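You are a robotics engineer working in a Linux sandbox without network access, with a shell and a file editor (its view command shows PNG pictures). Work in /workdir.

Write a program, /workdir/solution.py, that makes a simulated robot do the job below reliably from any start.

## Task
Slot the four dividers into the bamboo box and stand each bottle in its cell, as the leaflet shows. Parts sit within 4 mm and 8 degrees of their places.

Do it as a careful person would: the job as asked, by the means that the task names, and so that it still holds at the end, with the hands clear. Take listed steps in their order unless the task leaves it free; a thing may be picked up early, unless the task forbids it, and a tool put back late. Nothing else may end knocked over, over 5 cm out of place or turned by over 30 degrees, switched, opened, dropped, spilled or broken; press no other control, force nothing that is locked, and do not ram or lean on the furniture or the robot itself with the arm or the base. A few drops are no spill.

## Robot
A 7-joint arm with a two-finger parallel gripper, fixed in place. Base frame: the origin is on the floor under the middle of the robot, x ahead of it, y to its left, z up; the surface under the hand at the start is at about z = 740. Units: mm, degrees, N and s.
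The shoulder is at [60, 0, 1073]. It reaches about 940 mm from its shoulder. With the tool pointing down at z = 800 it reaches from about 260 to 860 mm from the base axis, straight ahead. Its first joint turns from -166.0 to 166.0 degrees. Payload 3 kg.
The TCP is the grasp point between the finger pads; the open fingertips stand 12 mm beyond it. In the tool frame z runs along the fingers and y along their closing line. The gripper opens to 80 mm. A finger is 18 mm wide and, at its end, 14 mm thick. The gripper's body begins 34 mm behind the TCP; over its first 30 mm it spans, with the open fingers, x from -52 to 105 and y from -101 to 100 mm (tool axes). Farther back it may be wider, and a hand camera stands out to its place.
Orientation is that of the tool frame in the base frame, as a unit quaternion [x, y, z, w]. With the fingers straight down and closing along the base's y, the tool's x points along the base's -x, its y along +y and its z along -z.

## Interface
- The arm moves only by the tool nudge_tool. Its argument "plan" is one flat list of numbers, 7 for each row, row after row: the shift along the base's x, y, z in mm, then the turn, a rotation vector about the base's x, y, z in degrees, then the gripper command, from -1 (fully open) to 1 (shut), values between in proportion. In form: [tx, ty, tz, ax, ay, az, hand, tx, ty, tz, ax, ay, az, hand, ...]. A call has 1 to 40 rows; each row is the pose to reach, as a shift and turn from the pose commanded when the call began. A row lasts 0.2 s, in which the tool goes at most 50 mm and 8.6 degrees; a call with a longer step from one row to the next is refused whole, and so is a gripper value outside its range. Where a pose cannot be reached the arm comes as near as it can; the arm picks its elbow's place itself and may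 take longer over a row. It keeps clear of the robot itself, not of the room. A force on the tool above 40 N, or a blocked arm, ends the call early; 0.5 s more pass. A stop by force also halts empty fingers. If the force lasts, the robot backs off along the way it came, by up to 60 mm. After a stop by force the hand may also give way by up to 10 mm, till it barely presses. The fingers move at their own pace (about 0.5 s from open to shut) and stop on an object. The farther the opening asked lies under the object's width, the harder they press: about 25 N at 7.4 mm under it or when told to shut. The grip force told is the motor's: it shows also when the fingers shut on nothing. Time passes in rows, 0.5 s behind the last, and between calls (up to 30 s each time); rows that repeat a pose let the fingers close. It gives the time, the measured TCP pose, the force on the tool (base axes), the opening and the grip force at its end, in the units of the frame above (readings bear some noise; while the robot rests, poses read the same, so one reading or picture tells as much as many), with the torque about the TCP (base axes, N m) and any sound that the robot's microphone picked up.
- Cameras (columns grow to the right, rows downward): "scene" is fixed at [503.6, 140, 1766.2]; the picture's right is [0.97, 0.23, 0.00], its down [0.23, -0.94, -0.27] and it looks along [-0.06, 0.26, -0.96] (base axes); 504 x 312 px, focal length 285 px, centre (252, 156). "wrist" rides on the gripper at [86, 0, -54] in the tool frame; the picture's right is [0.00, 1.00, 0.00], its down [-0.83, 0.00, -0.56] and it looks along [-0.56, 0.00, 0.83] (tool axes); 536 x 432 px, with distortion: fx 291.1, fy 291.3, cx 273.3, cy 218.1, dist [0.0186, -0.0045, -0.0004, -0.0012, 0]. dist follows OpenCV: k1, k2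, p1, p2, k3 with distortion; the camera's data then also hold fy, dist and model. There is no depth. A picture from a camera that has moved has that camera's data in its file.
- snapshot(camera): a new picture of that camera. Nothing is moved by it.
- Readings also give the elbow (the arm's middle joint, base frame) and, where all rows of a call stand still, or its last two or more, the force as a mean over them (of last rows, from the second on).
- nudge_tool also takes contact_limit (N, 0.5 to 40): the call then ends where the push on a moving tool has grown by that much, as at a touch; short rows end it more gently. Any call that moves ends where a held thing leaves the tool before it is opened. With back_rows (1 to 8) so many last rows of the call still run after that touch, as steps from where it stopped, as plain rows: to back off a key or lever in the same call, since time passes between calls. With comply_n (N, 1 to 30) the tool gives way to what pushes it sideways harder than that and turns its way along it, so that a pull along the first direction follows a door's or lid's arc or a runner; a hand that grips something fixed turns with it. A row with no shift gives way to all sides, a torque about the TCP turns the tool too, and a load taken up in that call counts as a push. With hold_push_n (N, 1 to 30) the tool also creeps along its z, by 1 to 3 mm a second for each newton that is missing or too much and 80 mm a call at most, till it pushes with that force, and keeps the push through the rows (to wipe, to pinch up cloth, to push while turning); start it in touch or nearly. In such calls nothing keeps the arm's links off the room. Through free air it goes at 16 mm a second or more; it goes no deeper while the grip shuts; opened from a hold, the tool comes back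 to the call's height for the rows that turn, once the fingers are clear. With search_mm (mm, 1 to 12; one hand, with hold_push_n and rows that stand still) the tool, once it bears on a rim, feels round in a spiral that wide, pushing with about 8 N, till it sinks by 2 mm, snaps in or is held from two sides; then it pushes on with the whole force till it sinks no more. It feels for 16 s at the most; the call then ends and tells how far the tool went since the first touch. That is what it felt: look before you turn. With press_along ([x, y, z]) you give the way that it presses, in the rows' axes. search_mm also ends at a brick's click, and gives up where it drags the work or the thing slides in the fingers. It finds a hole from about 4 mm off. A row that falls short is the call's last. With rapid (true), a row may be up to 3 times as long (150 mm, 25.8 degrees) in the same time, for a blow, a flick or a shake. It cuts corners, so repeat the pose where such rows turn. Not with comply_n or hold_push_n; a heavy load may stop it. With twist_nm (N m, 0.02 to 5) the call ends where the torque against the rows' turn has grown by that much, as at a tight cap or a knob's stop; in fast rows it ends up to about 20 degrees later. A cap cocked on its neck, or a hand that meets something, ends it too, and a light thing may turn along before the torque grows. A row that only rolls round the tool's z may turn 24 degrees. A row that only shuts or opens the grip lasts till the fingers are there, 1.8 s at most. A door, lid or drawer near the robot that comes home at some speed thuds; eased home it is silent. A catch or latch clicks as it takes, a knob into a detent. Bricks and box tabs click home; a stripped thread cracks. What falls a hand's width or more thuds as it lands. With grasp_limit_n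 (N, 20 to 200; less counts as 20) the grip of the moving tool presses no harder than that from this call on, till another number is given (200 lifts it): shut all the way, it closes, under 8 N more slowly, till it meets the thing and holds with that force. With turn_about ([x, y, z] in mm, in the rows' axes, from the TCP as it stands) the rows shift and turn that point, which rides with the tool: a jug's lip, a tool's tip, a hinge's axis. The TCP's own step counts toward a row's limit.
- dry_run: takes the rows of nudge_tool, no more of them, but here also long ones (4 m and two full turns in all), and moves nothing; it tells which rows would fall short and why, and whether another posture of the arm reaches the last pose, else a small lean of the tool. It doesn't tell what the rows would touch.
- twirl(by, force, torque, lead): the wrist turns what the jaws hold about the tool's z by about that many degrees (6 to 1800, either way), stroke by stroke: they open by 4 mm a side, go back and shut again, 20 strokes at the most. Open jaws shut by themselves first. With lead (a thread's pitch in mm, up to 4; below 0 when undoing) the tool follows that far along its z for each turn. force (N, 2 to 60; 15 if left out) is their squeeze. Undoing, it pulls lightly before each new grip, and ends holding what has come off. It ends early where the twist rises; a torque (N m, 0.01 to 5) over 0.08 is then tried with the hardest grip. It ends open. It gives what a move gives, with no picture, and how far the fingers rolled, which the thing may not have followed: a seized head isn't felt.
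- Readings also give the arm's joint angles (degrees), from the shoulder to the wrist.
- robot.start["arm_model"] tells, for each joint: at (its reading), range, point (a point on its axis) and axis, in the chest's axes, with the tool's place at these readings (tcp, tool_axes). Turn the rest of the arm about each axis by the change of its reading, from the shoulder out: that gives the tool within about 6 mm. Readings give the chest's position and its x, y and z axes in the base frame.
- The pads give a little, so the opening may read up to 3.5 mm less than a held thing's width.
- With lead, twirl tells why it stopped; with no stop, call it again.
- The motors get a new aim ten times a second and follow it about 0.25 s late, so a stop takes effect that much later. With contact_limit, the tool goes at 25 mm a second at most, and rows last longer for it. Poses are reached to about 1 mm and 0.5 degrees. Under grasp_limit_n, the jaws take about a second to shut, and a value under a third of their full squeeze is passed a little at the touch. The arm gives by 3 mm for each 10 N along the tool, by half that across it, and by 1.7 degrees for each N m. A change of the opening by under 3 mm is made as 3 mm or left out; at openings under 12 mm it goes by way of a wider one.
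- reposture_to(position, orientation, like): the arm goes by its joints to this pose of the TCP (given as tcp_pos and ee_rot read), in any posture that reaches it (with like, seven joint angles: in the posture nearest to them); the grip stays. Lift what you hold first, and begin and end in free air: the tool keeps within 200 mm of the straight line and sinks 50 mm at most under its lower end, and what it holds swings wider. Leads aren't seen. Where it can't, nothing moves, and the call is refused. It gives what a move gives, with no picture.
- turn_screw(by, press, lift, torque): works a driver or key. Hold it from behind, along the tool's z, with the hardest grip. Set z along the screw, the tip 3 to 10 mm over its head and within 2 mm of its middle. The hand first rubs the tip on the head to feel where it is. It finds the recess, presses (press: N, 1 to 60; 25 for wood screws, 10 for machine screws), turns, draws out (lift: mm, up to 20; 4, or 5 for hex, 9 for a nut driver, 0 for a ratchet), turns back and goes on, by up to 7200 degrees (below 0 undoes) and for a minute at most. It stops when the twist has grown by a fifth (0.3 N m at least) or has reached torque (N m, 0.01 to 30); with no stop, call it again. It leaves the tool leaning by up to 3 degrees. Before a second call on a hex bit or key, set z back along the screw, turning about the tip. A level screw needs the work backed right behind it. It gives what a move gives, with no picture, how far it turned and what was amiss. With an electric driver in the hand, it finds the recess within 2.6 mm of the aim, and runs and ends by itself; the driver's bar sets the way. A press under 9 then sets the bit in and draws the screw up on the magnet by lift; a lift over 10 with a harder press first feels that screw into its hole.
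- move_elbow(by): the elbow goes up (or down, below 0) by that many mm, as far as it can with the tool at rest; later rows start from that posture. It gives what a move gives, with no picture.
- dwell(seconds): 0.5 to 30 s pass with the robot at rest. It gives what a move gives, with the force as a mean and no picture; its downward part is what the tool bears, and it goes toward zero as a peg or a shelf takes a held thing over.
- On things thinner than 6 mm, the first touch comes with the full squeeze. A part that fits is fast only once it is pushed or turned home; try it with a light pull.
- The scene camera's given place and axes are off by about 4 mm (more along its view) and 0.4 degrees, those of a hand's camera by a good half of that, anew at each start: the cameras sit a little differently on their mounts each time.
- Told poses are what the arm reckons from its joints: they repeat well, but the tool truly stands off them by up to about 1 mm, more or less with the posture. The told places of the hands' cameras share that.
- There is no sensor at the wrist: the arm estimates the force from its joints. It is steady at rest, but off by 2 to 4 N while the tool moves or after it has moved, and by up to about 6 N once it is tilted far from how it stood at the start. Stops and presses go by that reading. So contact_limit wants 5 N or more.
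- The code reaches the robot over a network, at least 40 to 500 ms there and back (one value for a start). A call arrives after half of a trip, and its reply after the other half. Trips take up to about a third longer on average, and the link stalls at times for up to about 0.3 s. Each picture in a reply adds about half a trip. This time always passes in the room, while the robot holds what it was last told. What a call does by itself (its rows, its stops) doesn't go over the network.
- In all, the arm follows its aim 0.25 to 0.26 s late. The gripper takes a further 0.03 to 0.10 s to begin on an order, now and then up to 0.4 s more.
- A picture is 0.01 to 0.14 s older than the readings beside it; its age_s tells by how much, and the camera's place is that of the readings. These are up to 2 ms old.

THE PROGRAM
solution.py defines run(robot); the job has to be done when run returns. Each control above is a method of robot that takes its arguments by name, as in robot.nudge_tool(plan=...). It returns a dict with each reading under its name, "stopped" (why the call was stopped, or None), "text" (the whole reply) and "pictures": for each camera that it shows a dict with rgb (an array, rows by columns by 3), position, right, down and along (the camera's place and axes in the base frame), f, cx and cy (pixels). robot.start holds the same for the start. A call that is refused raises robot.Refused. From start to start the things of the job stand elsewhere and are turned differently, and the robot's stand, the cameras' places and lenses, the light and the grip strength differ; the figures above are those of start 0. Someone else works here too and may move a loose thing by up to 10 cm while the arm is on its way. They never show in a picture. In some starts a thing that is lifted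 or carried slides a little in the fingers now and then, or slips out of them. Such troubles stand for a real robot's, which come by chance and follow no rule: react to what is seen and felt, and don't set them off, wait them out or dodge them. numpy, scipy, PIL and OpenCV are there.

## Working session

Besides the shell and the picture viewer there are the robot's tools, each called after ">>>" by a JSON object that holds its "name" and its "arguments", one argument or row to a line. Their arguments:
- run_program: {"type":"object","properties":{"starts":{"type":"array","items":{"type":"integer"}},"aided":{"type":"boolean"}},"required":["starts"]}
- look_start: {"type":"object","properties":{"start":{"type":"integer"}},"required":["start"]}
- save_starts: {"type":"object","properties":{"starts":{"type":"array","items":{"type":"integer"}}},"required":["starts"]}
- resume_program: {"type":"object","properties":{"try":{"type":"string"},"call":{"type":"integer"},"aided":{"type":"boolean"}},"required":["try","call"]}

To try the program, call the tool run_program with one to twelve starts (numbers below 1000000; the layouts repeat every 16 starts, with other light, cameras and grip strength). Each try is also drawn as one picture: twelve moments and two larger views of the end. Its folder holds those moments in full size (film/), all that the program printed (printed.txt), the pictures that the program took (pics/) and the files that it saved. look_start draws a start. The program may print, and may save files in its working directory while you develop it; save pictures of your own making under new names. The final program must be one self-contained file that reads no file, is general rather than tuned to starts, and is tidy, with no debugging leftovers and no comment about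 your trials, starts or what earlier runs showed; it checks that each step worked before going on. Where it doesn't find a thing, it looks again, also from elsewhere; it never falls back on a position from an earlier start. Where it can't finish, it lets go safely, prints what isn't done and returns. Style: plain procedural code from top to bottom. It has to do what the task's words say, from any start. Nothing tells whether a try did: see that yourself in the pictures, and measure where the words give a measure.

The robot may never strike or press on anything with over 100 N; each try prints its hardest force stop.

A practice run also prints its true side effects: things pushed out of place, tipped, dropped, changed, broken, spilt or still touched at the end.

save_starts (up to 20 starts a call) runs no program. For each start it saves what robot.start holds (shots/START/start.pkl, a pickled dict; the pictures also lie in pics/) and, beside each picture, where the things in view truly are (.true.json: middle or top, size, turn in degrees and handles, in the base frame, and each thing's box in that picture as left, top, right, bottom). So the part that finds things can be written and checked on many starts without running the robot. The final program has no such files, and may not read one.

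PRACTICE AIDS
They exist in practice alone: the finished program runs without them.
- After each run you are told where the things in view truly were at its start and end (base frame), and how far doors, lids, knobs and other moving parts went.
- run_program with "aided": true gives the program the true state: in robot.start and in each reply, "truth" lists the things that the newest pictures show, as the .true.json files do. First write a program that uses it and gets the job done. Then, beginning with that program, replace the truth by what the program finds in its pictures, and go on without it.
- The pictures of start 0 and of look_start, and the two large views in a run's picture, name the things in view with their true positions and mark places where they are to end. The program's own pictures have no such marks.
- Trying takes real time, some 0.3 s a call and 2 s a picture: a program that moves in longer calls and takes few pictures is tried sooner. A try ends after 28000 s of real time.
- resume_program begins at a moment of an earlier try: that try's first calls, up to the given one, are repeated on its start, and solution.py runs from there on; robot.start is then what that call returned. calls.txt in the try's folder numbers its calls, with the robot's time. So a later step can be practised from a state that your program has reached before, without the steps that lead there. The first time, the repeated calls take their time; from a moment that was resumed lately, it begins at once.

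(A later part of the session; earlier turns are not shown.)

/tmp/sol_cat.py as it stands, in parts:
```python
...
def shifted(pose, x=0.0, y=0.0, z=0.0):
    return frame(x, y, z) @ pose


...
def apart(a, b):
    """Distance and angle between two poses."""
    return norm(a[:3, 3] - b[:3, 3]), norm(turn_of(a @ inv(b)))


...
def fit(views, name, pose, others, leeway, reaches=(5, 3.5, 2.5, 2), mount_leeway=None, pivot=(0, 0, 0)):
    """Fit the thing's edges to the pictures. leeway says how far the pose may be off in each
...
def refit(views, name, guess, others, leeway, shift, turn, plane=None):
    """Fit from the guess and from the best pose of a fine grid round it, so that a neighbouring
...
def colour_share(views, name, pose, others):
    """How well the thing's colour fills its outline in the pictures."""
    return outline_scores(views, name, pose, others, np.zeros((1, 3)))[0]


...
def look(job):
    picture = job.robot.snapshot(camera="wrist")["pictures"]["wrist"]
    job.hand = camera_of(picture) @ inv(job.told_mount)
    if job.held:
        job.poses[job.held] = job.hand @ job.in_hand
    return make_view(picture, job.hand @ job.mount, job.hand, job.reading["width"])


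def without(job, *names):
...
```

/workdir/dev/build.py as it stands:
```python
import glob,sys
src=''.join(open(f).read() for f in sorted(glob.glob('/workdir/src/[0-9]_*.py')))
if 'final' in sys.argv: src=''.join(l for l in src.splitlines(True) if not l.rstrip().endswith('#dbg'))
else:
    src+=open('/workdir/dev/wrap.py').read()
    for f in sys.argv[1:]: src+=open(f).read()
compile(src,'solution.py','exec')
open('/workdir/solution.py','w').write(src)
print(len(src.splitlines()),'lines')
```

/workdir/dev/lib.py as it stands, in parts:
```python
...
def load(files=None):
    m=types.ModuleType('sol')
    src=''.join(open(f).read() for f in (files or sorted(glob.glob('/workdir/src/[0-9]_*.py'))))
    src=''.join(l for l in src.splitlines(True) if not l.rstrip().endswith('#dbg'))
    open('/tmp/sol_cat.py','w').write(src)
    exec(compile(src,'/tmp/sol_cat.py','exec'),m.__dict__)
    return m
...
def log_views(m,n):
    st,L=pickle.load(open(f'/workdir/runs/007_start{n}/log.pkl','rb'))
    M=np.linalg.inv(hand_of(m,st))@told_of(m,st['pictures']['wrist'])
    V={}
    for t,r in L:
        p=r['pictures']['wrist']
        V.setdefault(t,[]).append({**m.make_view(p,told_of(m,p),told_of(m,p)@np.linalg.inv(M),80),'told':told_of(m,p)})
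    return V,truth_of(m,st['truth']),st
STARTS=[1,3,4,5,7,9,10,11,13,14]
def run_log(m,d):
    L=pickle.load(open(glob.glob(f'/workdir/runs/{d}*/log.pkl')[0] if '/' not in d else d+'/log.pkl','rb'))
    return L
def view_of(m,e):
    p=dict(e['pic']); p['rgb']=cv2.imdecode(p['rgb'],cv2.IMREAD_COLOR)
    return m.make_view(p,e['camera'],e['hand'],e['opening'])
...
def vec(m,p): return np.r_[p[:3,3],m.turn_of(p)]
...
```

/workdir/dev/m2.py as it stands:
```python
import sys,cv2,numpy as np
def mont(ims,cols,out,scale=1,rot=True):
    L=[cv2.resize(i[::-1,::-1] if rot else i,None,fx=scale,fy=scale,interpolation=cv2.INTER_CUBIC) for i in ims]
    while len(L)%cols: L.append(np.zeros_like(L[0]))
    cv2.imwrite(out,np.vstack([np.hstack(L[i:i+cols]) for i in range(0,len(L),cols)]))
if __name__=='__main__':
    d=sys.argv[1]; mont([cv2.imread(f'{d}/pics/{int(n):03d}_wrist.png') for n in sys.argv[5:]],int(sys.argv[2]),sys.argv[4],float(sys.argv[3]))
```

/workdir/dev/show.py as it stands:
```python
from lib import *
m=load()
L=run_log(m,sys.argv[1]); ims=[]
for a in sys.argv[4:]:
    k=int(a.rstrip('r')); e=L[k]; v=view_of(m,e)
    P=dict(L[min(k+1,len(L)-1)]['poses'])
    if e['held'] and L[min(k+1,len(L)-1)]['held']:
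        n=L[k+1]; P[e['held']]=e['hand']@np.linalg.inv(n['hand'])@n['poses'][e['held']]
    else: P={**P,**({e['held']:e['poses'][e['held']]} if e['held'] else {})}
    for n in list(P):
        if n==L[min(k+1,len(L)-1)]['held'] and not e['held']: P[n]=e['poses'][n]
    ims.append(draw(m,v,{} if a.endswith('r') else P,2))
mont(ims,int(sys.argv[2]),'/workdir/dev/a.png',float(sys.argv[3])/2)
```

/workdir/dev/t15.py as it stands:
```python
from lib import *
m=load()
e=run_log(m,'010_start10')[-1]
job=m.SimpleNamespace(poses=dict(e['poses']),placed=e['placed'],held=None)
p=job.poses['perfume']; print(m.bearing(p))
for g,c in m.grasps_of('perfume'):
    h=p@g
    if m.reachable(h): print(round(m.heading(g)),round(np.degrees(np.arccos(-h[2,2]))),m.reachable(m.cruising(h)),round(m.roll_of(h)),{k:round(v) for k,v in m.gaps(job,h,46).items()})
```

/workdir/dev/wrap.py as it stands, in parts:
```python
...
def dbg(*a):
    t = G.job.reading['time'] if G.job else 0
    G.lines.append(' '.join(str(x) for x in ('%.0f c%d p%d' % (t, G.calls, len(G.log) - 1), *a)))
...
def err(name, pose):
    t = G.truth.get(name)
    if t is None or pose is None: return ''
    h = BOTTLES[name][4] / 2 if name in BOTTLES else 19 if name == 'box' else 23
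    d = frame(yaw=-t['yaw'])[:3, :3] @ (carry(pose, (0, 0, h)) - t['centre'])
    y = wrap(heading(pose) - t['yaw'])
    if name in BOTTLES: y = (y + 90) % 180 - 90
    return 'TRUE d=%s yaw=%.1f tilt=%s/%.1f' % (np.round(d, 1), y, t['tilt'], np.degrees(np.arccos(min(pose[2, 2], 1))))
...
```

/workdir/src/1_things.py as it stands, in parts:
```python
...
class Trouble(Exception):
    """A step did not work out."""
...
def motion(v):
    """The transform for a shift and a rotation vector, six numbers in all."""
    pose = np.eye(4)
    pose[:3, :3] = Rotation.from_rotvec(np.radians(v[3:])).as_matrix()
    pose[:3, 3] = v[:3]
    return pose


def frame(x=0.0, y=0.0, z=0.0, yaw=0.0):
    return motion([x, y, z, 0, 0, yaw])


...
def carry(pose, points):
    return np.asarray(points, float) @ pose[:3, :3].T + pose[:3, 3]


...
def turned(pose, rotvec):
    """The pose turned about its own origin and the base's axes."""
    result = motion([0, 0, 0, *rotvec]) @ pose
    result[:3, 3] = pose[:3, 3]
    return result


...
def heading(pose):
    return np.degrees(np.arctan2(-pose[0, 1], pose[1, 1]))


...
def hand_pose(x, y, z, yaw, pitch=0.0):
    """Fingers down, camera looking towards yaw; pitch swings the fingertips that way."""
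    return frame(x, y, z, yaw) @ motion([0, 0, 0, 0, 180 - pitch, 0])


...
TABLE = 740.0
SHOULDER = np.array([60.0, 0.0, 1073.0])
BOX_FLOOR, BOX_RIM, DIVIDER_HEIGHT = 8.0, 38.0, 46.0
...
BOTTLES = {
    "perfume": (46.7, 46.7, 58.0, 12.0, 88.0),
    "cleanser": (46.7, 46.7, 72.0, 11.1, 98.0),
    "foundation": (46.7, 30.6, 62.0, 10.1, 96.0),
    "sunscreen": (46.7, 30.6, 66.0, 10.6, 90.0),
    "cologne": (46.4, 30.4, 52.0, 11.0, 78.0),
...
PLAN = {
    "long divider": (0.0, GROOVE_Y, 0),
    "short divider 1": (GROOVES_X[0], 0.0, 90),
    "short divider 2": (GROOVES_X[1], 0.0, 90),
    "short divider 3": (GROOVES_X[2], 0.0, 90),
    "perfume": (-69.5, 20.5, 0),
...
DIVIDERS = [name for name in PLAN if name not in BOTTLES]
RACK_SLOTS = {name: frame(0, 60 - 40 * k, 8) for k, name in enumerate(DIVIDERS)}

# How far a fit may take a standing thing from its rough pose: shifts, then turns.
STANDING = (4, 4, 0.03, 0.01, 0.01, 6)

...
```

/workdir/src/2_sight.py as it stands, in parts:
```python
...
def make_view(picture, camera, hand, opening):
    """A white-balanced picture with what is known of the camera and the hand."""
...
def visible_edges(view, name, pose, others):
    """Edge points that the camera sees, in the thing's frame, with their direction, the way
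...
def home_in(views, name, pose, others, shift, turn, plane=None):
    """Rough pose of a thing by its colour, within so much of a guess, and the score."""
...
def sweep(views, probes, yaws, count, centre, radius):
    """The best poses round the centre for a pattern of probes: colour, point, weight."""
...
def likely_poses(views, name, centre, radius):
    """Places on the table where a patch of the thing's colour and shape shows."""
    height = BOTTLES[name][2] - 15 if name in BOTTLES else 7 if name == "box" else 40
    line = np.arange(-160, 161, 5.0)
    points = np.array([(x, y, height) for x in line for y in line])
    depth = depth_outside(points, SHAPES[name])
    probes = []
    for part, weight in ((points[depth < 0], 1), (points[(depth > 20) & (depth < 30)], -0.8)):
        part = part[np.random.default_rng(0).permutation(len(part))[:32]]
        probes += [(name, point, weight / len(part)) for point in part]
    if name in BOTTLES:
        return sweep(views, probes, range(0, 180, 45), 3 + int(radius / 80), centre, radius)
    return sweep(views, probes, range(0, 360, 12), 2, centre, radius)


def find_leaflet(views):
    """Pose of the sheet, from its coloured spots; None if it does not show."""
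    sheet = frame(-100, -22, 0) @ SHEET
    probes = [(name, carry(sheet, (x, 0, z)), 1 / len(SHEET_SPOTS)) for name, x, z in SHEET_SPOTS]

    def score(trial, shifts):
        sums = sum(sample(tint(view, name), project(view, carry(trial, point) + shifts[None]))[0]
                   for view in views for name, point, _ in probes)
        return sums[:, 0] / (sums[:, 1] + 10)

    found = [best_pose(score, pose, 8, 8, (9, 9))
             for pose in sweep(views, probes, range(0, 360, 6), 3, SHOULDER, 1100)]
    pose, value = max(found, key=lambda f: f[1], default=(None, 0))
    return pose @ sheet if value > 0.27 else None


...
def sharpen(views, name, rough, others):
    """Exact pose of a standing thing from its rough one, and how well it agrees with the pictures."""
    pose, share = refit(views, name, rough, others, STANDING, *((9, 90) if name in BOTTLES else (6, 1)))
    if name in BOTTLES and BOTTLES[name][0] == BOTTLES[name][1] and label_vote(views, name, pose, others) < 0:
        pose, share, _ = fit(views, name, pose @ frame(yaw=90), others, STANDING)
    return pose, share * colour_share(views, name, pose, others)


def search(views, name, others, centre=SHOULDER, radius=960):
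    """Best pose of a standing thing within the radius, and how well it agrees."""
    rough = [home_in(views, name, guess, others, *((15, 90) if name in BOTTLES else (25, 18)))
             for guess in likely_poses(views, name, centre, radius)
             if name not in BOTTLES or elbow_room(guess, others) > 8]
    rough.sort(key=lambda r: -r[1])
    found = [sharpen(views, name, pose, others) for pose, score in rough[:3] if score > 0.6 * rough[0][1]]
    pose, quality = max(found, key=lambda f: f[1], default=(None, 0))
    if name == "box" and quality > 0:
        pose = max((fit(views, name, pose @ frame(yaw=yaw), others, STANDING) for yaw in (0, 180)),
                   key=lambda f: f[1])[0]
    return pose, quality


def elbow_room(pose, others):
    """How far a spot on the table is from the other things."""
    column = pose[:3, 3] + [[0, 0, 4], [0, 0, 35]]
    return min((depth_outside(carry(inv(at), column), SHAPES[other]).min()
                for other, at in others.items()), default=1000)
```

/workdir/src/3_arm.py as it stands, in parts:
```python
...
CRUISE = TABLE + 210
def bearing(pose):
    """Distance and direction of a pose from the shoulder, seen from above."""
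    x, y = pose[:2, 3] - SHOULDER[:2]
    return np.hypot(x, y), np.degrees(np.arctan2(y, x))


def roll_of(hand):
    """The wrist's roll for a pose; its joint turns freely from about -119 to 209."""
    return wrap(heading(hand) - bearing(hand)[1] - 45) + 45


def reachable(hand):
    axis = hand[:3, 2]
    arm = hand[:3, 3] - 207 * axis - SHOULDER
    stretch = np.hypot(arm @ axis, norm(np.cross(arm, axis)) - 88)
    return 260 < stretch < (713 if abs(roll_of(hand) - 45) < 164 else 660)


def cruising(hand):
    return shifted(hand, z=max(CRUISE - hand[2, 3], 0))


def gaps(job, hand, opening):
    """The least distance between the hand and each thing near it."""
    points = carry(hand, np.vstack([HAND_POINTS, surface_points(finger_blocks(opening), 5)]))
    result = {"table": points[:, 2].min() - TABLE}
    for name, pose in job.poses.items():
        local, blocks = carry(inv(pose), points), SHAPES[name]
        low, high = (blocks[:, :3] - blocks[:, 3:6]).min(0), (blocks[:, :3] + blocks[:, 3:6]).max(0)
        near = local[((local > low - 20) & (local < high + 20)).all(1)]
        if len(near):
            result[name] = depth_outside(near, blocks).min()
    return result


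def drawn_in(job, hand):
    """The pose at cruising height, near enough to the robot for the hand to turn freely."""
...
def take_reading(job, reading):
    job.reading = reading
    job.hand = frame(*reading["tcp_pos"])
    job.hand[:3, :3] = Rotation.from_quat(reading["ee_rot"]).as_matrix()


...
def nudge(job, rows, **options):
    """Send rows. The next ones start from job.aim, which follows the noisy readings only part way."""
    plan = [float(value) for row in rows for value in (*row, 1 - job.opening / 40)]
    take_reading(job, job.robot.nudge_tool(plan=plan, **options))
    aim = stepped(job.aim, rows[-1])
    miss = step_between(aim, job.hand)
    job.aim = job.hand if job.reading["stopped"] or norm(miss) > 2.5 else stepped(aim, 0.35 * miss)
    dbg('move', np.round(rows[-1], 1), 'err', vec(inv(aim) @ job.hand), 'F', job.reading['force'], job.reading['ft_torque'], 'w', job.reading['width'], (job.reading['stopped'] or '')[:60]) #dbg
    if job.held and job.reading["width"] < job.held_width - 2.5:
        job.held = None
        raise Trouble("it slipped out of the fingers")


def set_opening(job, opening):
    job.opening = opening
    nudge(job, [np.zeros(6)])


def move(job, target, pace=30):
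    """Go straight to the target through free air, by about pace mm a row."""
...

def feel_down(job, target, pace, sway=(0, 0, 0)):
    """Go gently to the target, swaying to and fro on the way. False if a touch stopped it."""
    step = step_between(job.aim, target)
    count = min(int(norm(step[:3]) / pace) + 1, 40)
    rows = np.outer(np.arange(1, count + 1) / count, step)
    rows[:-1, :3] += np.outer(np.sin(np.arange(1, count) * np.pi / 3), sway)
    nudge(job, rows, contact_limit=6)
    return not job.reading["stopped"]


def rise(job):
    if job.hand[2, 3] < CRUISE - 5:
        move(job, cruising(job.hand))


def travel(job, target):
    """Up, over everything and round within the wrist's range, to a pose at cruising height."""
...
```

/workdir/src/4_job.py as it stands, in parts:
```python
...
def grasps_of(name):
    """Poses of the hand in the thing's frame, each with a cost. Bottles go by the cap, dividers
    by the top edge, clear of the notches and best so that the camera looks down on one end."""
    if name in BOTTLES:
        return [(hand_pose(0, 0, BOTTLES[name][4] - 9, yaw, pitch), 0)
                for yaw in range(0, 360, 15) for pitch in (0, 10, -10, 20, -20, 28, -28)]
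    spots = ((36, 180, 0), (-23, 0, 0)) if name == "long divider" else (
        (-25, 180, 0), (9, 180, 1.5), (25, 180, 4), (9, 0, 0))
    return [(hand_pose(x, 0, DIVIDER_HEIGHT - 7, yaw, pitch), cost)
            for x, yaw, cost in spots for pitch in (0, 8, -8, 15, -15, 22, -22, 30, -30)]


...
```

```bash
cd /workdir && sed -i 's/for pitch in (0, 10, -10, 20, -20, 28, -28)\]/for pitch in (0, 10, -10, 20, -20, 28, -28, 36, -36, 45, -45)]/' src/4_job.py && cd dev && python3 t15.py | awk '{ if ($0 !~ /leaflet.: -/) print }'; cat t7.py; python3 show.py 010_start10 2 1.0 0 1 ; ls ../runs/010_start10/film
```

```text
(np.float64(862.5716401128785), np.float64(35.471945242521784))
45 45 True 48 {'table': 32, 'leaflet': 4, 'perfume': 6, 'hair oil': 28}
from lib import *
from types import SimpleNamespace
m=load()
LT={0:(608,741,-45),1:(663,747,-36),3:(550,713,-44),4:(621,712,-42),5:(541,783,-42),7:(512,810,-57),9:(699,769,-37),10:(589,698,-48),11:(798,246,-80),12:(623,647,-50),13:(435,805,-52),14:(681,710,-44),15:(624,678,-41)}
import json
for n in range(16):
    th=json.load(open(glob.glob(f'/workdir/shots/{n}/pics/*scene*.true.json')[0]))['things']
    T=truth_of(m,th)
    if T is None: print(n,'incomplete',len(th)); continue
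    T['rack']=T['long divider']@np.linalg.inv(m.RACK_SLOTS['long divider'])
    if n in LT and n: T['leaflet']=m.frame(*LT[n][:2],740,LT[n][2])@m.frame(0,-96.5,0)@m.SHEET
    job=SimpleNamespace(poses=T,placed=[],held=None,known_table=[p[:2,3] for p in T.values()])
    out=[];t0=time.time()
    for name in m.PLAN:
        goals=[T['box']@s for s in m.seats_of(name)]
        c=m.choose_grasp(job,name,goals); tag=''
        if c is None:
            c=m.choose_grasp(job,name,goals,[o for o in m.loose_things(job) if o not in('box',name)]); tag='BLOCK'
        if c is None: out.append(name[:4]+':NONE'); T[name]=goals[0]
        else:
            g,goal=c
            room=min(m.room_for(job,T[name]@g,m.thickness(name)+22,name),m.room_for(job,goal@g,m.thickness(name)+9,name))
            out.append('%s%s:p%.0f r%.0f/%.0f c%.0f'%(tag,name[:4],np.degrees(np.arcsin(-g[2,0])),m.roll_of(T[name]@g),m.roll_of(goal@g),room)); T[name]=goal
        job.placed.append(name)
    print(n,' '.join(out),'%.0fs'%(time.time()-t0))
00_0s.png
01_28s.png
02_47s.png
03_65s.png
04_82s.png
05_102s.png
06_116s.png
07_139s.png
08_166s.png
09_199s.png
10_224s.png
11_250s.png
```

View /workdir/dev/a.png

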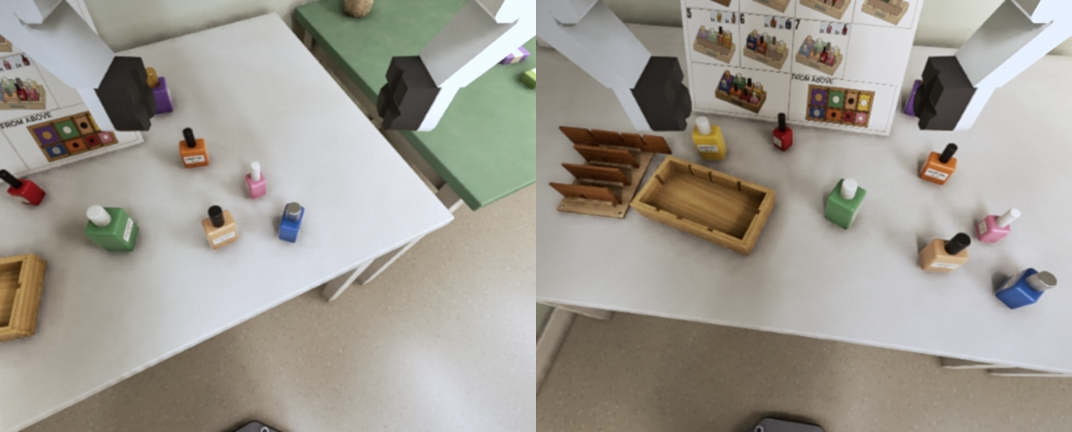

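```bash
cd /workdir/dev && cat > t16.py <<'E'
from lib import *
m=load()
TIGHT=(1.5,1.5,1,1,1,2)
for r in sys.argv[1:]:
    L=run_log(m,r); out=[]
    for k,e in enumerate(L[1:],1):
        if len(e['placed'])>len(L[k-1]['placed']):
            n=e['placed'][-1]; v=view_of(m,e); P=dict(e['poses'])
            wo=lambda a:{x:y for x,y in P.items() if x!=a}
            b,bs=m.refit([v],'box',P['box'],wo('box'),m.STANDING,7,1)
            goal=b@np.linalg.inv(P['box'])@P[n]
            p,s,_=m.fit([v],n,goal,wo(n),TIGHT)
            cs=m.colour_share([v],n,p,wo(n))
            # negative: the picture before this part was picked up cannot be used; test a raised pose instead
            up=m.shifted(goal,z=8); p2,s2,_=m.fit([v],n,up,wo(n),TIGHT)
            out.append('%s b%.2f s%.2f c%.2f d%.1f/%.0f (up %.2f %.1f)'%(n[:4],bs,s,cs,*m.apart(p,goal),s2,m.apart(p2,up)[0]))
    print(r,' | '.join(out))
E
python3 t16.py 010_start1/ 010_start2 010_start11 010_start9 2>&1 | tail -5 || true; sed -i "s#runs/{d}\*/log.pkl')\[0\] if '/' not in d else d+'/log.pkl'#runs/{d}/log.pkl')[0]#" lib.py; python3 t16.py 010_start1 010_start2 010_start11 010_start9
```

```text
    L=run_log(m,r); out=[]
  File "/workdir/dev/lib.py", line 41, in run_log
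    L=pickle.load(open(glob.glob(f'/workdir/runs/{d}*/log.pkl')[0] if '/' not in d else d+'/log.pkl','rb'))
                  ~~~~^^^^^^^^^^^^^^^^^^^^^^^^^^^^^^^^^^^^^^^^^^^^^^^^^^^^^^^^^^^^^^^^^^^^^^^^^^^^^^^^^^^^
FileNotFoundError: [Errno 2] No such file or directory: '010_start1//log.pkl'
010_start1 long b0.94 s0.89 c0.37 d0.7/0 (up 0.71 0.2) | shor b0.91 s0.92 c0.31 d1.4/1 (up 0.83 1.3) | shor b0.91 s0.86 c0.29 d1.1/1 (up 0.91 1.1) | shor b0.90 s0.88 c0.32 d1.1/1 (up 0.79 1.1) | perf b0.93 s0.75 c0.76 d1.1/1 (up 0.79 0.9) | clea b0.96 s0.76 c0.63 d0.7/1 (up 0.77 1.5) | foun b0.94 s0.58 c0.66 d0.7/0 (up 0.70 1.1) | suns b0.97 s0.83 c0.70 d0.9/1 (up 0.68 1.5) | colo b0.84 s0.76 c0.74 d1.1/1 (up 0.79 1.9) | hair b0.91 s0.72 c0.26 d1.2/1 (up 0.75 1.0) | red  b0.78 s0.78 c0.72 d1.2/1 (up 0.75 1.0) | pink b0.92 s0.61 c0.56 d1.3/1 (up 0.65 1.8)
010_start2 long b0.94 s0.89 c0.23 d0.3/0 (up 0.83 0.6) | shor b0.94 s0.97 c0.30 d1.4/1 (up 0.88 1.4) | shor b0.86 s0.91 c0.28 d1.1/1 (up 0.84 2.1) | shor b0.87 s0.90 c0.34 d1.0/1 (up 0.75 0.6) | perf b0.96 s0.63 c0.57 d1.2/1 (up 0.75 1.3) | clea b0.97 s0.87 c0.65 d1.6/1 (up 0.81 2.0) | foun b0.94 s0.69 c0.34 d1.1/1 (up 0.62 1.0) | suns b0.92 s0.74 c0.69 d0.8/1 (up 0.72 1.2) | colo b0.96 s0.60 c0.65 d0.8/1 (up 0.61 1.0) | hair b0.87 s0.68 c0.49 d0.7/1 (up 0.63 0.1) | red  b0.82 s0.80 c0.49 d0.5/1 (up 0.49 0.8) | pink b0.89 s0.87 c0.46 d1.4/0 (up 0.90 0.8)
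010_start11 long b0.92 s0.77 c0.35 d0.6/1 (up 0.67 0.5) | shor b0.85 s0.87 c0.33 d1.5/1 (up 0.78 2.0) | shor b0.82 s0.86 c0.35 d1.5/1 (up 0.75 2.3) | shor b0.77 s0.83 c0.32 d1.3/1 (up 0.82 1.9) | perf b0.85 s0.71 c0.60 d1.3/1 (up 0.86 0.6) | clea b0.90 s0.71 c0.56 d1.3/1 (up 0.85 1.5) | foun b0.93 s0.55 c0.34 d0.9/0 (up 0.66 1.1) | suns b0.90 s0.71 c0.66 d1.1/0 (up 0.69 1.9) | colo b0.83 s0.58 c0.69 d1.5/1 (up 0.48 1.9) | hair b0.96 s0.61 c0.39 d0.3/0 (up 0.55 1.1) | red  b0.93 s0.79 c0.65 d0.5/0 (up 0.76 1.2) | pink b0.92 s0.68 c0.60 d1.4/1 (up 0.79 1.4)
010_start9 long b0.95 s0.67 c0.46 d1.1/1 (up 0.79 0.9) | shor b0.85 s0.63 c0.28 d2.5/1 (up 0.79 1.4) | shor b0.87 s0.50 c0.23 d0.6/1 (up 0.54 0.5) | shor b0.76 s0.41 c-0.00 d0.5/3 (up 0.44 0.5) | perf b0.80 s0.88 c0.77 d0.4/1 (up 0.75 1.6) | clea b0.88 s0.33 c-0.09 d0.5/1 (up 0.37 1.0)
```

```bash
cd /workdir && cp -r src dev/src_v1 && cat > src/4_job.py <<'E'


# ---------------------------------------------------------------- looking round

def camera_of(picture):
    pose = frame(*picture["position"])
    axes = np.array([picture["right"], picture["down"], picture["along"]]).T
    pose[:3, :3] = Rotation.from_matrix(axes).as_matrix()
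    return pose


def look(job):
    picture = job.robot.snapshot(camera="wrist")["pictures"]["wrist"]
    job.hand = camera_of(picture) @ inv(job.told_mount)
    if job.held:
        job.poses[job.held] = job.hand @ job.in_hand
    return make_view(picture, job.hand @ job.mount, job.hand, job.reading["width"])


def look_at(job, spot):
    """Two views of a spot on the table, one from either side."""
    above = frame(*spot[:2, 3], TABLE + 260, bearing(spot)[1])
    stands = [drawn_in(job, above @ hand_pose(-35, side, 0, 0, -10)) for side in (-110, 110)]
    views = []
    for stand in sorted(stands, key=lambda pose: apart(pose, job.hand)[0]):
        travel(job, stand)
        views.append(look(job))
    return views


def without(job, *names):
    return {name: pose for name, pose in job.poses.items() if name not in names}


def set_pose(job, name, pose):
    """Note where a thing is; what stands in the box goes along with it."""
    if name == "box":
        for part in job.placed:
            job.poses[part] = pose @ inv(job.poses["box"]) @ job.poses[part]
    job.poses[name] = pose
    job.lost.pop(name, None)


def lose(job, name):
    """Note that a thing has to be found again, and where it was last."""
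    job.lost.setdefault(name, job.poses.get(name))
    if name != "box":
        job.poses.pop(name, None)
    if name in job.placed:
        job.placed.remove(name)


def loose_things(job):
    return [name for name in ("box", *BOTTLES) if name in job.poses and name not in (*job.placed, job.held)]


def spot_box(job, views, centre, radius):
    """Find the box, and tell its ends apart by its grooves and by what stands in it."""
    pose, _ = search(views, "box", without(job, "box", *job.placed), centre, radius)
    if pose is None:
        return None, 0
    found = []
    for yaw in (0, 180):
        box = pose @ frame(yaw=yaw)
        others = {**without(job, "box"), **{name: box @ inv(job.poses["box"]) @ job.poses[name] for name in job.placed}}
        box, share = refit(views, "box", box, others, STANDING, 4, 1)
        parts = [colour_share(views, name, others[name], {}) for name in job.placed if name in BOTTLES]
        found.append((share + sum(parts), box, share * colour_share(views, "box", box, others)))
    return max(found, key=lambda f: f[0])[1:]


def spot_divider(job, views, name):
    """Find a divider in its slot in the rack or in the box, even if it sits crooked."""
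    others, found = without(job, name), []
    for home in (job.poses["rack"] @ RACK_SLOTS[name], job.poses["box"] @ seats_of(name)[0]):
        plane = home @ motion([0, 0, DIVIDER_HEIGHT / 2, 90, 0, 0])
        for guess in (home, home_in(views, name, home, others, 30, 24, plane)[0]):
            found.append(refit(views, name, guess, others, LOOSE, 6, 3, plane))
    pose, share = max(found, key=lambda f: f[1] * colour_share(views, name, f[0], others))
    return pose, share * (share > 0.55) * (colour_share(views, name, pose, others) > 0.1)


def spot(job, views, name, centre=SHOULDER, radius=960):
    """Note where a lost thing is, if the views show it."""
    if name == "leaflet":
        pose, quality = find_leaflet(views)
    elif name == "box":
        pose, quality = spot_box(job, views, centre, radius)
    elif name in DIVIDERS:
        pose, quality = spot_divider(job, views, name)
    else:
        pose, quality = search(views, "full rack" if name == "rack" else name, job.poses, centre, radius)
    dbg('spot', name, round(quality, 2), err(name, pose)) #dbg
    if quality > 0.22:
        set_pose(job, name, pose)


def survey(job):
    """Look for the lost things from high up; if one does not show, look again from other places."""
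    for radius, height, roll, fan in ((400, 390, 0, (-32, 0, 32)), (560, 340, 35, (55, 18, -18, -55)),
                                      (400, 390, -35, (-60, -20, 20, 60))):
        views = []
        for angle in job.ahead + np.array(fan):
            stand = carry(frame(*SHOULDER[:2], TABLE, angle), (radius, 0, height))
            travel(job, drawn_in(job, hand_pose(*stand, angle + roll, -6)))
            views.append(look(job))
        for name in list(job.lost):
            spot(job, views, name)
        if not job.lost:
            return views
    raise Trouble("cannot find: " + ", ".join(job.lost))


def find_lost(job):
    """Look for each lost thing round its last place, then over the whole table."""
    for name, last in list(job.lost.items()):
        spot(job, look_at(job, last), name, last[:2, 3], 150)
    if job.lost:
        survey(job)


def calibrate(job):
    """Survey the table, and measure how the camera sits on the hand from views of the box."""
    for _ in range(3):
        job.poses, job.lost = {}, dict.fromkeys(["leaflet", "rack", "box", *BOTTLES])
        views = survey(job)
        box, others = job.poses["box"], without(job, "box")
        close = []
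        for roll, pitch in ((-60, 0), (45, -18), (150, 0)):
            hand = hand_pose(*box[:3, 3], bearing(box)[1] + roll, pitch) @ frame(25, 0, -225)
            travel(job, drawn_in(job, hand))
            close.append(look(job))
        box, _ = home_in(close, "box", box, others, 10, 4)
        fits = [fit(views + close, "box", box @ frame(yaw=yaw), others, STANDING, (8, 6, 4, 2.5, 2, 2),
                    (4, 4, 4, 0.4, 0.4, 0.4)) for yaw in (0, 180)]
        box, share, change = max(fits, key=lambda f: f[1])
        for view in views + close:
            view["camera"] = view["camera"] @ change
        shares = [fit([view], "box", box, others, STANDING, (2,))[1] for view in close]
        dbg('calibrate', [round(f[1], 2) for f in fits], np.round(shares, 2), vec(change), err('box', box)) #dbg
        if min(share, *shares) > 0.7:
            job.mount = job.mount @ change
            job.poses["box"] = box
            job.poses["rack"] = refit(views, "full rack", job.poses["rack"], without(job, "rack"), STANDING, 7, 1)[0]
            job.poses.update({name: job.poses["rack"] @ slot for name, slot in RACK_SLOTS.items()})
            job.known_table = [pose[:2, 3] for pose in job.poses.values()]
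            return
    raise Trouble("the views of the box do not agree")


def check_surroundings(job, view):
    """Find any loose thing again that should show in the view and does not. True if none had moved."""
    before = dict(job.poses)
    for name in loose_things(job):
        others = without(job, name)
        shows = visible_edges(view, name, before[name], others)[3].sum() > (120 if name == "box" else 28)
        if shows and home_in([view], name, before[name], others, 5, 4)[1] < 0.2:
            dbg('gone', name, err(name, before[name])) #dbg
            lose(job, name)
    stand = job.hand
    if job.lost:
        find_lost(job)
        travel(job, stand)
    return all(apart(job.poses[name], before[name])[0] < 10 for name in loose_things(job))


def measure(job, view, name):
    """Fit a thing that is about to be touched. If it is not there, it counts as lost."""
    others, guess = without(job, name), job.poses[name]
    if name in BOTTLES:
        pose, quality = sharpen([view], name, guess, others)
    else:
        pose, quality = refit([view], name, guess, others, STANDING, 7, 1)
    dbg('measure', name, round(quality, 2), err(name, pose)) #dbg
    if quality < (0.17 if name in BOTTLES else 0.55):
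        lose(job, name)
        return False
    set_pose(job, name, pose)
    return True


def measure_held(job, view):
    """Find how the held thing sits in the fingers; it may have slid."""
    name = job.held
    others, guess = without(job, name), job.poses[name]
    pivot = inv(job.in_hand)[:3, 3]
    pose, share, _ = fit([view], name, guess, others, (1, 0.7, 0.5, 0.6, 0.4, 0.7), (6, 4, 2.5, 2), pivot=pivot)
    if share < 0.8:
        jaws = job.hand @ motion([0, 0, 0, 90, 0, 0])
        for start in (guess, home_in([view], name, guess, others, 12, 18, jaws)[0]):
            slid, slid_share = refit([view], name, start, others, LOOSE, 6, 6, jaws)
            if slid_share > max(share + 0.1, 0.6):
                pose, share = slid, slid_share
    dbg('held', name, round(share, 2), 'change', vec(inv(job.in_hand @ frame(*pivot)) @ inv(job.hand) @ pose @ frame(*pivot)), err(name, pose)) #dbg
    job.poses[name], job.in_hand = pose, inv(job.hand) @ pose


def inspect(job, names):
    """Look at the box from two sides. Parts that are not in their places count as lost."""
    views = look_at(job, job.poses["box"])
    box, share = refit(views, "box", job.poses["box"], without(job, "box"), STANDING, 7, 1)
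    dbg('inspect box', round(share, 2), err('box', box)) #dbg
    if share < 0.55:
        lose(job, "box")
        return
    set_pose(job, "box", box)
    for name in names:
        seat, others = job.poses[name], without(job, name)
        pose, share, _ = fit(views, name, seat, others, LOOSE)
        distance, angle = apart(pose @ frame(z=25), seat @ frame(z=25))
        colour = colour_share(views, name, pose, others)
        dbg('inspect', name, 'share %.2f colour %.2f' % (share, colour), vec(inv(seat) @ pose), err(name, pose)) #dbg
        if share < 0.45 or colour < 0.08 or distance > 4.5 or angle > 8:
            lose(job, name)


# ---------------------------------------------------------------- choosing a grasp

def thickness(name):
    return 2 * BOTTLES[name][3] if name in BOTTLES else 5.0


def seats_of(name):
    """The poses in the box that the leaflet allows."""
    x, y, yaw = PLAN[name]
    return [frame(x, y, BOX_FLOOR, yaw + turn) for turn in ((0, 180) if name in BOTTLES else (0,))]


def grasps_of(name):
    """Poses of the hand in the thing's frame, each with a cost. Bottles go by the cap, dividers
    by the top edge, clear of the notches and best so that the camera looks down on one end."""
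    if name in BOTTLES:
        return [(hand_pose(0, 0, BOTTLES[name][4] - 9, yaw, side * pitch), 0)
                for yaw in range(0, 360, 10) for pitch in (0, 10, 20, 28, 36, 44, 52) for side in {1, -1}]
    spots = ((36, 180, 0), (-23, 0, 0)) if name == "long divider" else (
        (-25, 180, 0), (9, 180, 1.5), (25, 180, 4), (9, 0, 0))
    return [(hand_pose(x, 0, DIVIDER_HEIGHT - 7, yaw, pitch), cost)
            for x, yaw, cost in spots for pitch in (0, 8, -8, 15, -15, 22, -22, 30, -30)]


def strain(hand):
    """How awkward a pose is for the arm; infinite where it is out of reach."""
    if hand[2, 2] > -0.5 or not all(reachable(pose) for pose in (hand, cruising(hand), viewpoint(hand))):
        return np.inf
    roll = abs(roll_of(hand) - 45)
    return np.degrees(np.arccos(min(-hand[2, 2], 1))) / 4 + roll / 300 + max(roll - 140, 0) / 5


def room_for(job, name, hand, taking, ignore=()):
    """The hand's least clearance where it takes a thing or lets it go, and on its way there."""
    if taking:
        way, opening = [hand, hand @ frame(z=-40), hand @ frame(z=-80)], thickness(name) + 22
    else:
        way, opening = [hand], max(thickness(name) + 7, 14)
    return min(gap for pose in (*way, viewpoint(hand)) for other, gap in gaps(job, pose, opening).items()
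               if other != name and other not in ignore)


def choose_grasp(job, name, goals, ignore=()):
    """The best grasp and goal, with the hand clear at both ends; None if there is none."""
    grasps, options, rooms = grasps_of(name), [], {}
    for k, (grasp, cost) in enumerate(grasps):
        cost += strain(job.poses[name] @ grasp) + 4 * sum(apart(grasp, g)[1] < 12 for g in job.failed_grasps)
        if cost < np.inf:
            options += [(cost + strain(goal @ grasp), k, g) for g, goal in enumerate(goals)]
    best, lowest = None, np.inf
    for cost, k, g in sorted(options):
        if cost >= lowest:
            break
        grasp = grasps[k][0]
        if k not in rooms:
            rooms[k] = room_for(job, name, job.poses[name] @ grasp, True, ignore)
        if rooms[k] > 3:
            room = min(rooms[k], room_for(job, name, goals[g] @ grasp, False, ignore))
            cost += max((12 if name in BOTTLES else 5.5) - room, 0)
            if room > 3 and cost < lowest:
                best, lowest = (grasp, goals[g]), cost
    return best


def free_spots(job, name):
    """Clear places amid the things, and so on the table, where a bottle can wait."""
    others = without(job, name)
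    hull = cv2.convexHull(np.array(job.known_table, np.float32))
    spots = [frame(x, y, TABLE) for x in range(-700, 900, 25) for y in range(-800, 800, 25)
             if cv2.pointPolygonTest(hull, (x, y), False) >= 0 and 380 < bearing(frame(x, y))[0] < 700]
    bulky = {other: pose for other, pose in others.items() if other not in BOTTLES}
    spots.sort(key=lambda spot: apart(spot, job.poses[name])[0] / 100
               - min(elbow_room(spot, others), elbow_room(spot, bulky) - 60, 70))
    return [turned(spot, [0, 0, yaw]) for spot in spots[:3] if elbow_room(spot, others) > 45
            for yaw in range(0, 360, 60)]


# ---------------------------------------------------------------- picking and placing

def pick(job, name, grasp):
    """Take the thing and lift it. False if things have turned out to stand otherwise than planned."""
    planned = job.poses[name]
    dbg('grasp', name, vec(inv(hand_pose(0, 0, 0, heading(grasp))) @ grasp), round(heading(grasp)), 'roll', round(roll_of(planned @ grasp))) #dbg
    job.opening = 80
    travel(job, viewpoint(planned @ grasp))
    view = look(job)
    if not (measure(job, view, name) and check_surroundings(job, view)):
        return False
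    hand = job.poses[name] @ grasp
    if apart(job.poses[name], planned)[1] > 15 or not reachable(hand) or room_for(job, name, hand, True) < 1:
        return False
    job.opening = thickness(name) + 22
    if not feel_down(job, hand @ frame(z=-42), 5, limit=10):
        raise Trouble("the hand met something on its way down")
    if not measure(job, look(job), name) or apart(job.poses[name] @ grasp, hand)[1] > 15:
        return False
    hand = job.poses[name] @ grasp
    if not (feel_down(job, hand @ frame(z=-28), 4) and feel_down(job, hand, 5)):
        raise Trouble("the fingers met something")
    job.in_hand, job.origin = inv(job.hand) @ job.poses[name], job.poses[name]
    set_opening(job, 0)
    dbg('shut', job.reading['width'], job.reading['gripper_force'], job.reading['force']) #dbg
    if not -3.5 < job.reading["width"] - thickness(name) < 3:
        set_opening(job, thickness(name) + 22)
        lose(job, name)
        return False
    job.held, job.held_width = name, job.reading["width"]
    rise(job)
    return True


def lower(job, goal, stages):
    """Lower the held thing by stages: shift along it, height, tilt, pace, sway. True if it got there."""
    for along, height, tilt, pace, sway in stages:
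        target = goal @ motion([along, 0, height, 0, tilt, 0]) @ inv(job.in_hand)
        if not feel_down(job, target, pace, sway * goal[:3, 0]):
            break
    return (job.hand @ job.in_hand)[2, 3] - goal[2, 3] < 3


def stages_of(job):
    """A short divider sways to find its grooves. The long one goes in with one end first and
    nudges that end home, so that the other end has room."""
    if job.held in BOTTLES:
        return [(0, 52, 0, 3, 0), (0, 40, 0, 4, 0), (0, 8, 0, 5, 0), (0, -5, 0, 2, 0)]
    if job.held != "long divider":
        return [(0, 52, 0, 3, 0), (0, 34, 0, 2.5, 0), (0, 26.5, 0, 0.43, 1.3), (0, 6, 0, 3, 0), (0, -5, 0, 1.5, 0)]
    end = np.sign(inv(job.in_hand)[0, 3])
    return [(-1.5 * end, 42, 3 * end, 2, 0), (-1.5 * end, 29.5, 3 * end, 1.2, 0), (2.5 * end, 29.5, 3 * end, 1, 0),
            (2.5 * end, 23, 0, 0.7, 0), (1.5 * end, 6, 0, 3, 0), (1.5 * end, -5, 0, 1.5, 0)]


def release(job, pose):
    name, job.held = job.held, None
    job.poses[name] = pose
    set_opening(job, max(thickness(name) + 7, 14))
    rise(job)


def set_down(job, goal):
    """Stand the held thing on the table or in the rack, and let go."""
    travel(job, viewpoint(goal @ inv(job.in_hand)))
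    measure_held(job, look(job))
    travel(job, cruising(goal @ inv(job.in_hand)))
    for aside in (0, 1, -1):
        if lower(job, goal @ frame(y=aside), [(0, 20, 0, 5, 0), (0, -6, 0, 1.5, 0)]):
            break
    else:
        lower(job, goal, [(0, -6, 0, 1.5, 0)])
    release(job, goal)


def insert(job):
    """Put the held part into the box, and let go once it is felt and seen to be seated."""
    name = job.held
    for aside in (0, 0, -1.2, 1.2, 0):
        find_lost(job)
        hands = [job.poses["box"] @ seat @ inv(job.in_hand) for seat in seats_of(name)]
        costs = [strain(hand) + max(12 - room, 0) if room > 0.5 else np.inf
                 for hand, room in ((hand, room_for(job, name, hand, False)) for hand in hands)]
        if min(costs) == np.inf:
            raise Trouble("the grasp does not suit the place")
        seat = seats_of(name)[np.argmin(costs)]
        travel(job, viewpoint(hands[np.argmin(costs)]))
        view = look(job)
        measure_held(job, view)
        if not (measure(job, view, "box") and check_surroundings(job, view)):
            continue
        travel(job, cruising(job.poses["box"] @ seat @ inv(job.in_hand)))
        if not feel_down(job, job.poses["box"] @ seat @ frame(z=60) @ inv(job.in_hand), 5, limit=10):
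            continue
        view = look(job)
        measure_held(job, view)
        if not (measure(job, view, "box") and lower(job, job.poses["box"] @ seat @ frame(aside), stages_of(job))):
            continue
        view = look(job)
        if name in DIVIDERS:
            measure_held(job, view)
        if measure(job, view, "box"):
            distance, angle = apart(job.poses[name], job.poses["box"] @ seat)
            dbg('seat', vec(inv(job.poses["box"] @ seat) @ job.poses[name])) #dbg
            if distance < 5 and angle < (7 if name in BOTTLES else 2.5):
                release(job, job.poses["box"] @ seat)
                job.placed.append(name)
                return
    raise Trouble("it does not go in")


def plan_move(job, name):
    """The next move towards putting a part in: which thing, its grasp, and where it is to wait
    if it is not to go into the box. A bottle in the way, or awkward to reach, is moved first."""
    goals = [job.poses["box"] @ seat for seat in seats_of(name)]
    choice = choose_grasp(job, name, goals)
    if choice is not None:
        return name, choice[0], None
    movable = [other for other in loose_things(job) if other not in ("box", name)]
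    choice = choose_grasp(job, name, goals, movable)
    if choice is not None:
        near = [gaps(job, pose @ choice[0], thickness(name) + 22) for pose in (job.poses[name], choice[1])]
        name = min(movable, key=lambda other: min(gap.get(other, 99) for gap in near))
    choice = choose_grasp(job, name, free_spots(job, name)) if name in BOTTLES else None
    if choice is None:
        raise Trouble(f"no grasp serves for the {name}")
    return name, *choice


def recover(job):
    """After trouble: put back what is held, and bring the hand up."""
    try:
        if job.held:
            set_down(job, job.origin)
    except Trouble as trouble:
        print("While putting back:", trouble)
    rise(job)


def put_in(job, name):
    """Get one part into its place, and see that it is there."""
    job.failed_grasps = []
    for _ in range(10):
        find_lost(job)
        if name in job.placed:
            inspect(job, [name])
            if not job.lost:
                return
            continue
        thing, grasp, waiting_place = plan_move(job, name)
        try:
            if not pick(job, thing, grasp):
                continue
            if waiting_place is None:
                insert(job)
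            else:
                set_down(job, waiting_place)
        except Trouble as trouble:
            print(f"{thing}: {trouble}")
            dbg('TROUBLE', thing, trouble) #dbg
            if thing not in job.lost:
                job.failed_grasps.append(grasp)
            recover(job)
    raise Trouble(f"the {name} could not be put in")


def run(robot):
    job = SimpleNamespace(robot=robot, poses={}, lost={}, placed=[], held=None, opening=80)
    take_reading(job, robot.start)
    job.aim = job.hand
    job.mount = job.told_mount = inv(job.hand) @ camera_of(robot.start["pictures"]["wrist"])
    scene = camera_of(robot.start["pictures"]["scene"])
    job.ahead = bearing(scene @ frame(z=(TABLE - scene[2, 3]) / scene[2, 2]))[1]
    try:
        calibrate(job)
        for _ in range(3):
            for name in PLAN:
                if name not in job.placed:
                    dbg('=====', name) #dbg
                    put_in(job, name)
            inspect(job, BOTTLES)
            if len(job.placed) == len(PLAN):
                break
    except (Trouble, robot.Refused) as trouble:
        print("Stopped:", trouble)
        recover(job)
    print("Not done:", ", ".join(name for name in PLAN if name not in job.placed) or "nothing")
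E
python3 - <<'E'
s=open('src/3_arm.py').read()
s=s.replace('''def gaps(job''','''def viewpoint(hand):
    """The pose drawn back along the fingers to cruising height."""
    return hand @ frame(z=(CRUISE - hand[2, 3]) / hand[2, 2])


def gaps(job''')
s=s.replace('''        job.held = None
        raise Trouble("it slipped out of the fingers")''','''        job.poses[job.held] = job.hand @ job.in_hand
        lose(job, job.held)
        job.held = None
        raise Trouble("it slipped out of the fingers")''')
s=s.replace('def feel_down(job, target, pace, sway=(0, 0, 0)):','def feel_down(job, target, pace, sway=(0, 0, 0), limit=6):').replace('contact_limit=6)','contact_limit=limit)')
s=s.replace('''    count = min(int(norm(step[:3]) / pace) + 1, 40)
    rows = np.outer(np.arange''','''    count = min(int(max(norm(step[:3]) / pace, norm(step[3:]) / 3)) + 1, 40)
    rows = np.outer(np.arange''')
s=s.replace('''def rise(job):
    if job.hand[2, 3] < CRUISE - 5:
        move(job, cruising(job.hand))''','''def rise(job):
    """Straight up to cruising height, slowly at first."""
    if job.hand[2, 3] < TABLE + 110:
        move(job, shifted(job.aim, z=35), pace=6)
    if job.hand[2, 3] < CRUISE - 5:
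        move(job, cruising(job.aim))''')
open('src/3_arm.py','w').write(s)
s=open('src/1_things.py').read()
s=s.replace('''# How far a fit may take a standing thing from its rough pose: shifts, then turns.
STANDING = (4, 4, 0.03, 0.01, 0.01, 6)''','''# How far a fit may take a thing from its rough pose: shifts, then turns.
STANDING = (4, 4, 0.03, 0.01, 0.01, 6)
LOOSE = (3, 3, 3, 2, 2, 3)''')
open('src/1_things.py','w').write(s)
s=open('src/2_sight.py').read()
s=s.replace('''    """Pose of the sheet, from its coloured spots; None if it does not show."""''','''    """Pose of the sheet, from its coloured spots, and how well it agrees."""''')
s=s.replace('''    pose, value = max(found, key=lambda f: f[1], default=(None, 0))
    return pose @ sheet if value > 0.27 else None''','''    pose, value = max(found, key=lambda f: f[1], default=(frame(), 0))
    return pose @ sheet, 0.8 * value''')
s=s.replace('''    pose, quality = max(found, key=lambda f: f[1], default=(None, 0))
    if name == "box" and quality > 0:
        pose = max((fit(views, name, pose @ frame(yaw=yaw), others, STANDING) for yaw in (0, 180)),
                   key=lambda f: f[1])[0]
    return pose, quality
''','''    return max(found, key=lambda f: f[1], default=(None, 0))
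''')
s=s.replace('''7 if name == "box" else 40''','''32 if name == "box" else 40''')
s=s.replace('''    return sweep(views, probes, range(0, 360, 12), 2, centre, radius)''','''    return sweep(views, probes, range(0, 360, 6), 3, centre, radius)''')
open('src/2_sight.py','w').write(s)
E
cd dev && cat > t17.py <<'E'
from lib import *
m=load()
def J(e): return m.SimpleNamespace(poses=dict(e['poses']),placed=list(e['placed']),held=e['held'],lost={},failed_grasps=[])
# survey on 007 logs
for n in STARTS:
    V,T,st=log_views(m,n); job=m.SimpleNamespace(poses={},placed=[],held=None,lost={})
    lf,q=m.find_leaflet(V['survey']); job.poses['leaflet']=lf
    p,qq=m.spot_box(job,V['survey'],m.SHOULDER,960)
    print(n,'leaflet %.2f box %.2f'%(q,qq),np.round(m.apart(p,T['box'])),end='; ')
print()
for r in ['010_start1','010_start2','010_start11']:
    L=run_log(m,r); out=[]
    for k,e in enumerate(L[1:],1):
        if len(e['placed'])>len(L[k-1]['placed']):
            job=J(e); b=job.poses['box']; m.set_pose(job,'box',b@m.frame(60,-50,0,20))
            p,q=m.spot_box(job,[view_of(m,e)],job.poses['box'][:2,3],150)
            out.append('%.2f %s'%(q,np.round(m.apart(p,b)).astype(int) if p is not None else None))
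    print(r,*out)
e=run_log(m,'010_start10')[-1]; job=J(e); job.known_table=[p[:2,3] for p in run_log(m,'010_start10')[6]['poses'].values()]
t=time.time(); n,g,w=m.plan_move(job,'perfume'); print(n,m.heading(g),np.degrees(np.arccos(-g[2,2])),w if w is None else vec(m,w),m.room_for(job,n,job.poses[n]@g,True),time.time()-t)
E
python3 t17.py
```

```text
1 leaflet 0.49 box 0.62 [3. 0.]; 3 leaflet 0.43 box 0.61 [3. 0.]; 4 leaflet 0.44 box 0.64 [1. 0.]; 5 leaflet 0.47 box 0.46 [1. 0.]; 7 leaflet 0.44 box 0.41 [1. 1.]; 9 leaflet 0.58 box 0.64 [2. 1.]; 10 leaflet 0.44 box 0.75 [3. 0.]; 11 leaflet 0.46 box 0.77 [1. 0.]; 13 leaflet 0.52 box 0.72 [0. 1.]; 14 leaflet 0.47 box 0.79 [1. 0.]; 
010_start1 0.78 [1 0] 0.71 [2 0] 0.66 [1 0] 0.68 [1 0] 0.78 [0 0] 0.84 [0 0] 0.71 [2 0] 0.61 [0 0] 0.62 [1 0] 0.75 [1 0] 0.55 [1 0] 0.67 [2 0]
010_start2 0.86 [1 0] 0.87 [1 0] 0.78 [1 0] 0.81 [1 0] 0.87 [1 0] 0.88 [1 0] 0.84 [0 0] 0.85 [0 0] 0.82 [0 0] 0.76 [1 0] 0.63 [0 0] 0.04 [124   6]
010_start11 0.74 [1 0] 0.73 [1 0] 0.71 [1 0] 0.70 [1 0] 0.74 [1 0] 0.79 [0 0] 0.82 [1 0] 0.81 [0 0] 0.75 [3 0] 0.05 [ 89 159] 0.75 [0 0] 0.50 [3 0]
perfume 50.00000000000001 52.0 None 4.783879571791374 0.5697073936462402
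```

```bash
cd /workdir && sed -i "s/out\['text'\]\[:300\].replace('\\\\n', ' | ')/out.get('tcp_pos'), out.get('force'), str(out.get('stopped'))[:50], [l for l in out['text'].splitlines() if 'thud' in l or 'sound' in l.lower() or 'heard' in l]/" dev/wrap.py && grep -n "TEXT" dev/wrap.py && python3 dev/build.py
```

```text
45:            elif out.get('stopped') or 'thud' in out.get('text', '') or 'sound' in out.get('text', '').lower(): dbg('TEXT', out.get('tcp_pos'), out.get('force'), str(out.get('stopped'))[:50], [l for l in out['text'].splitlines() if 'thud' in l or 'sound' in l.lower() or 'heard' in l])
1268 lines
```

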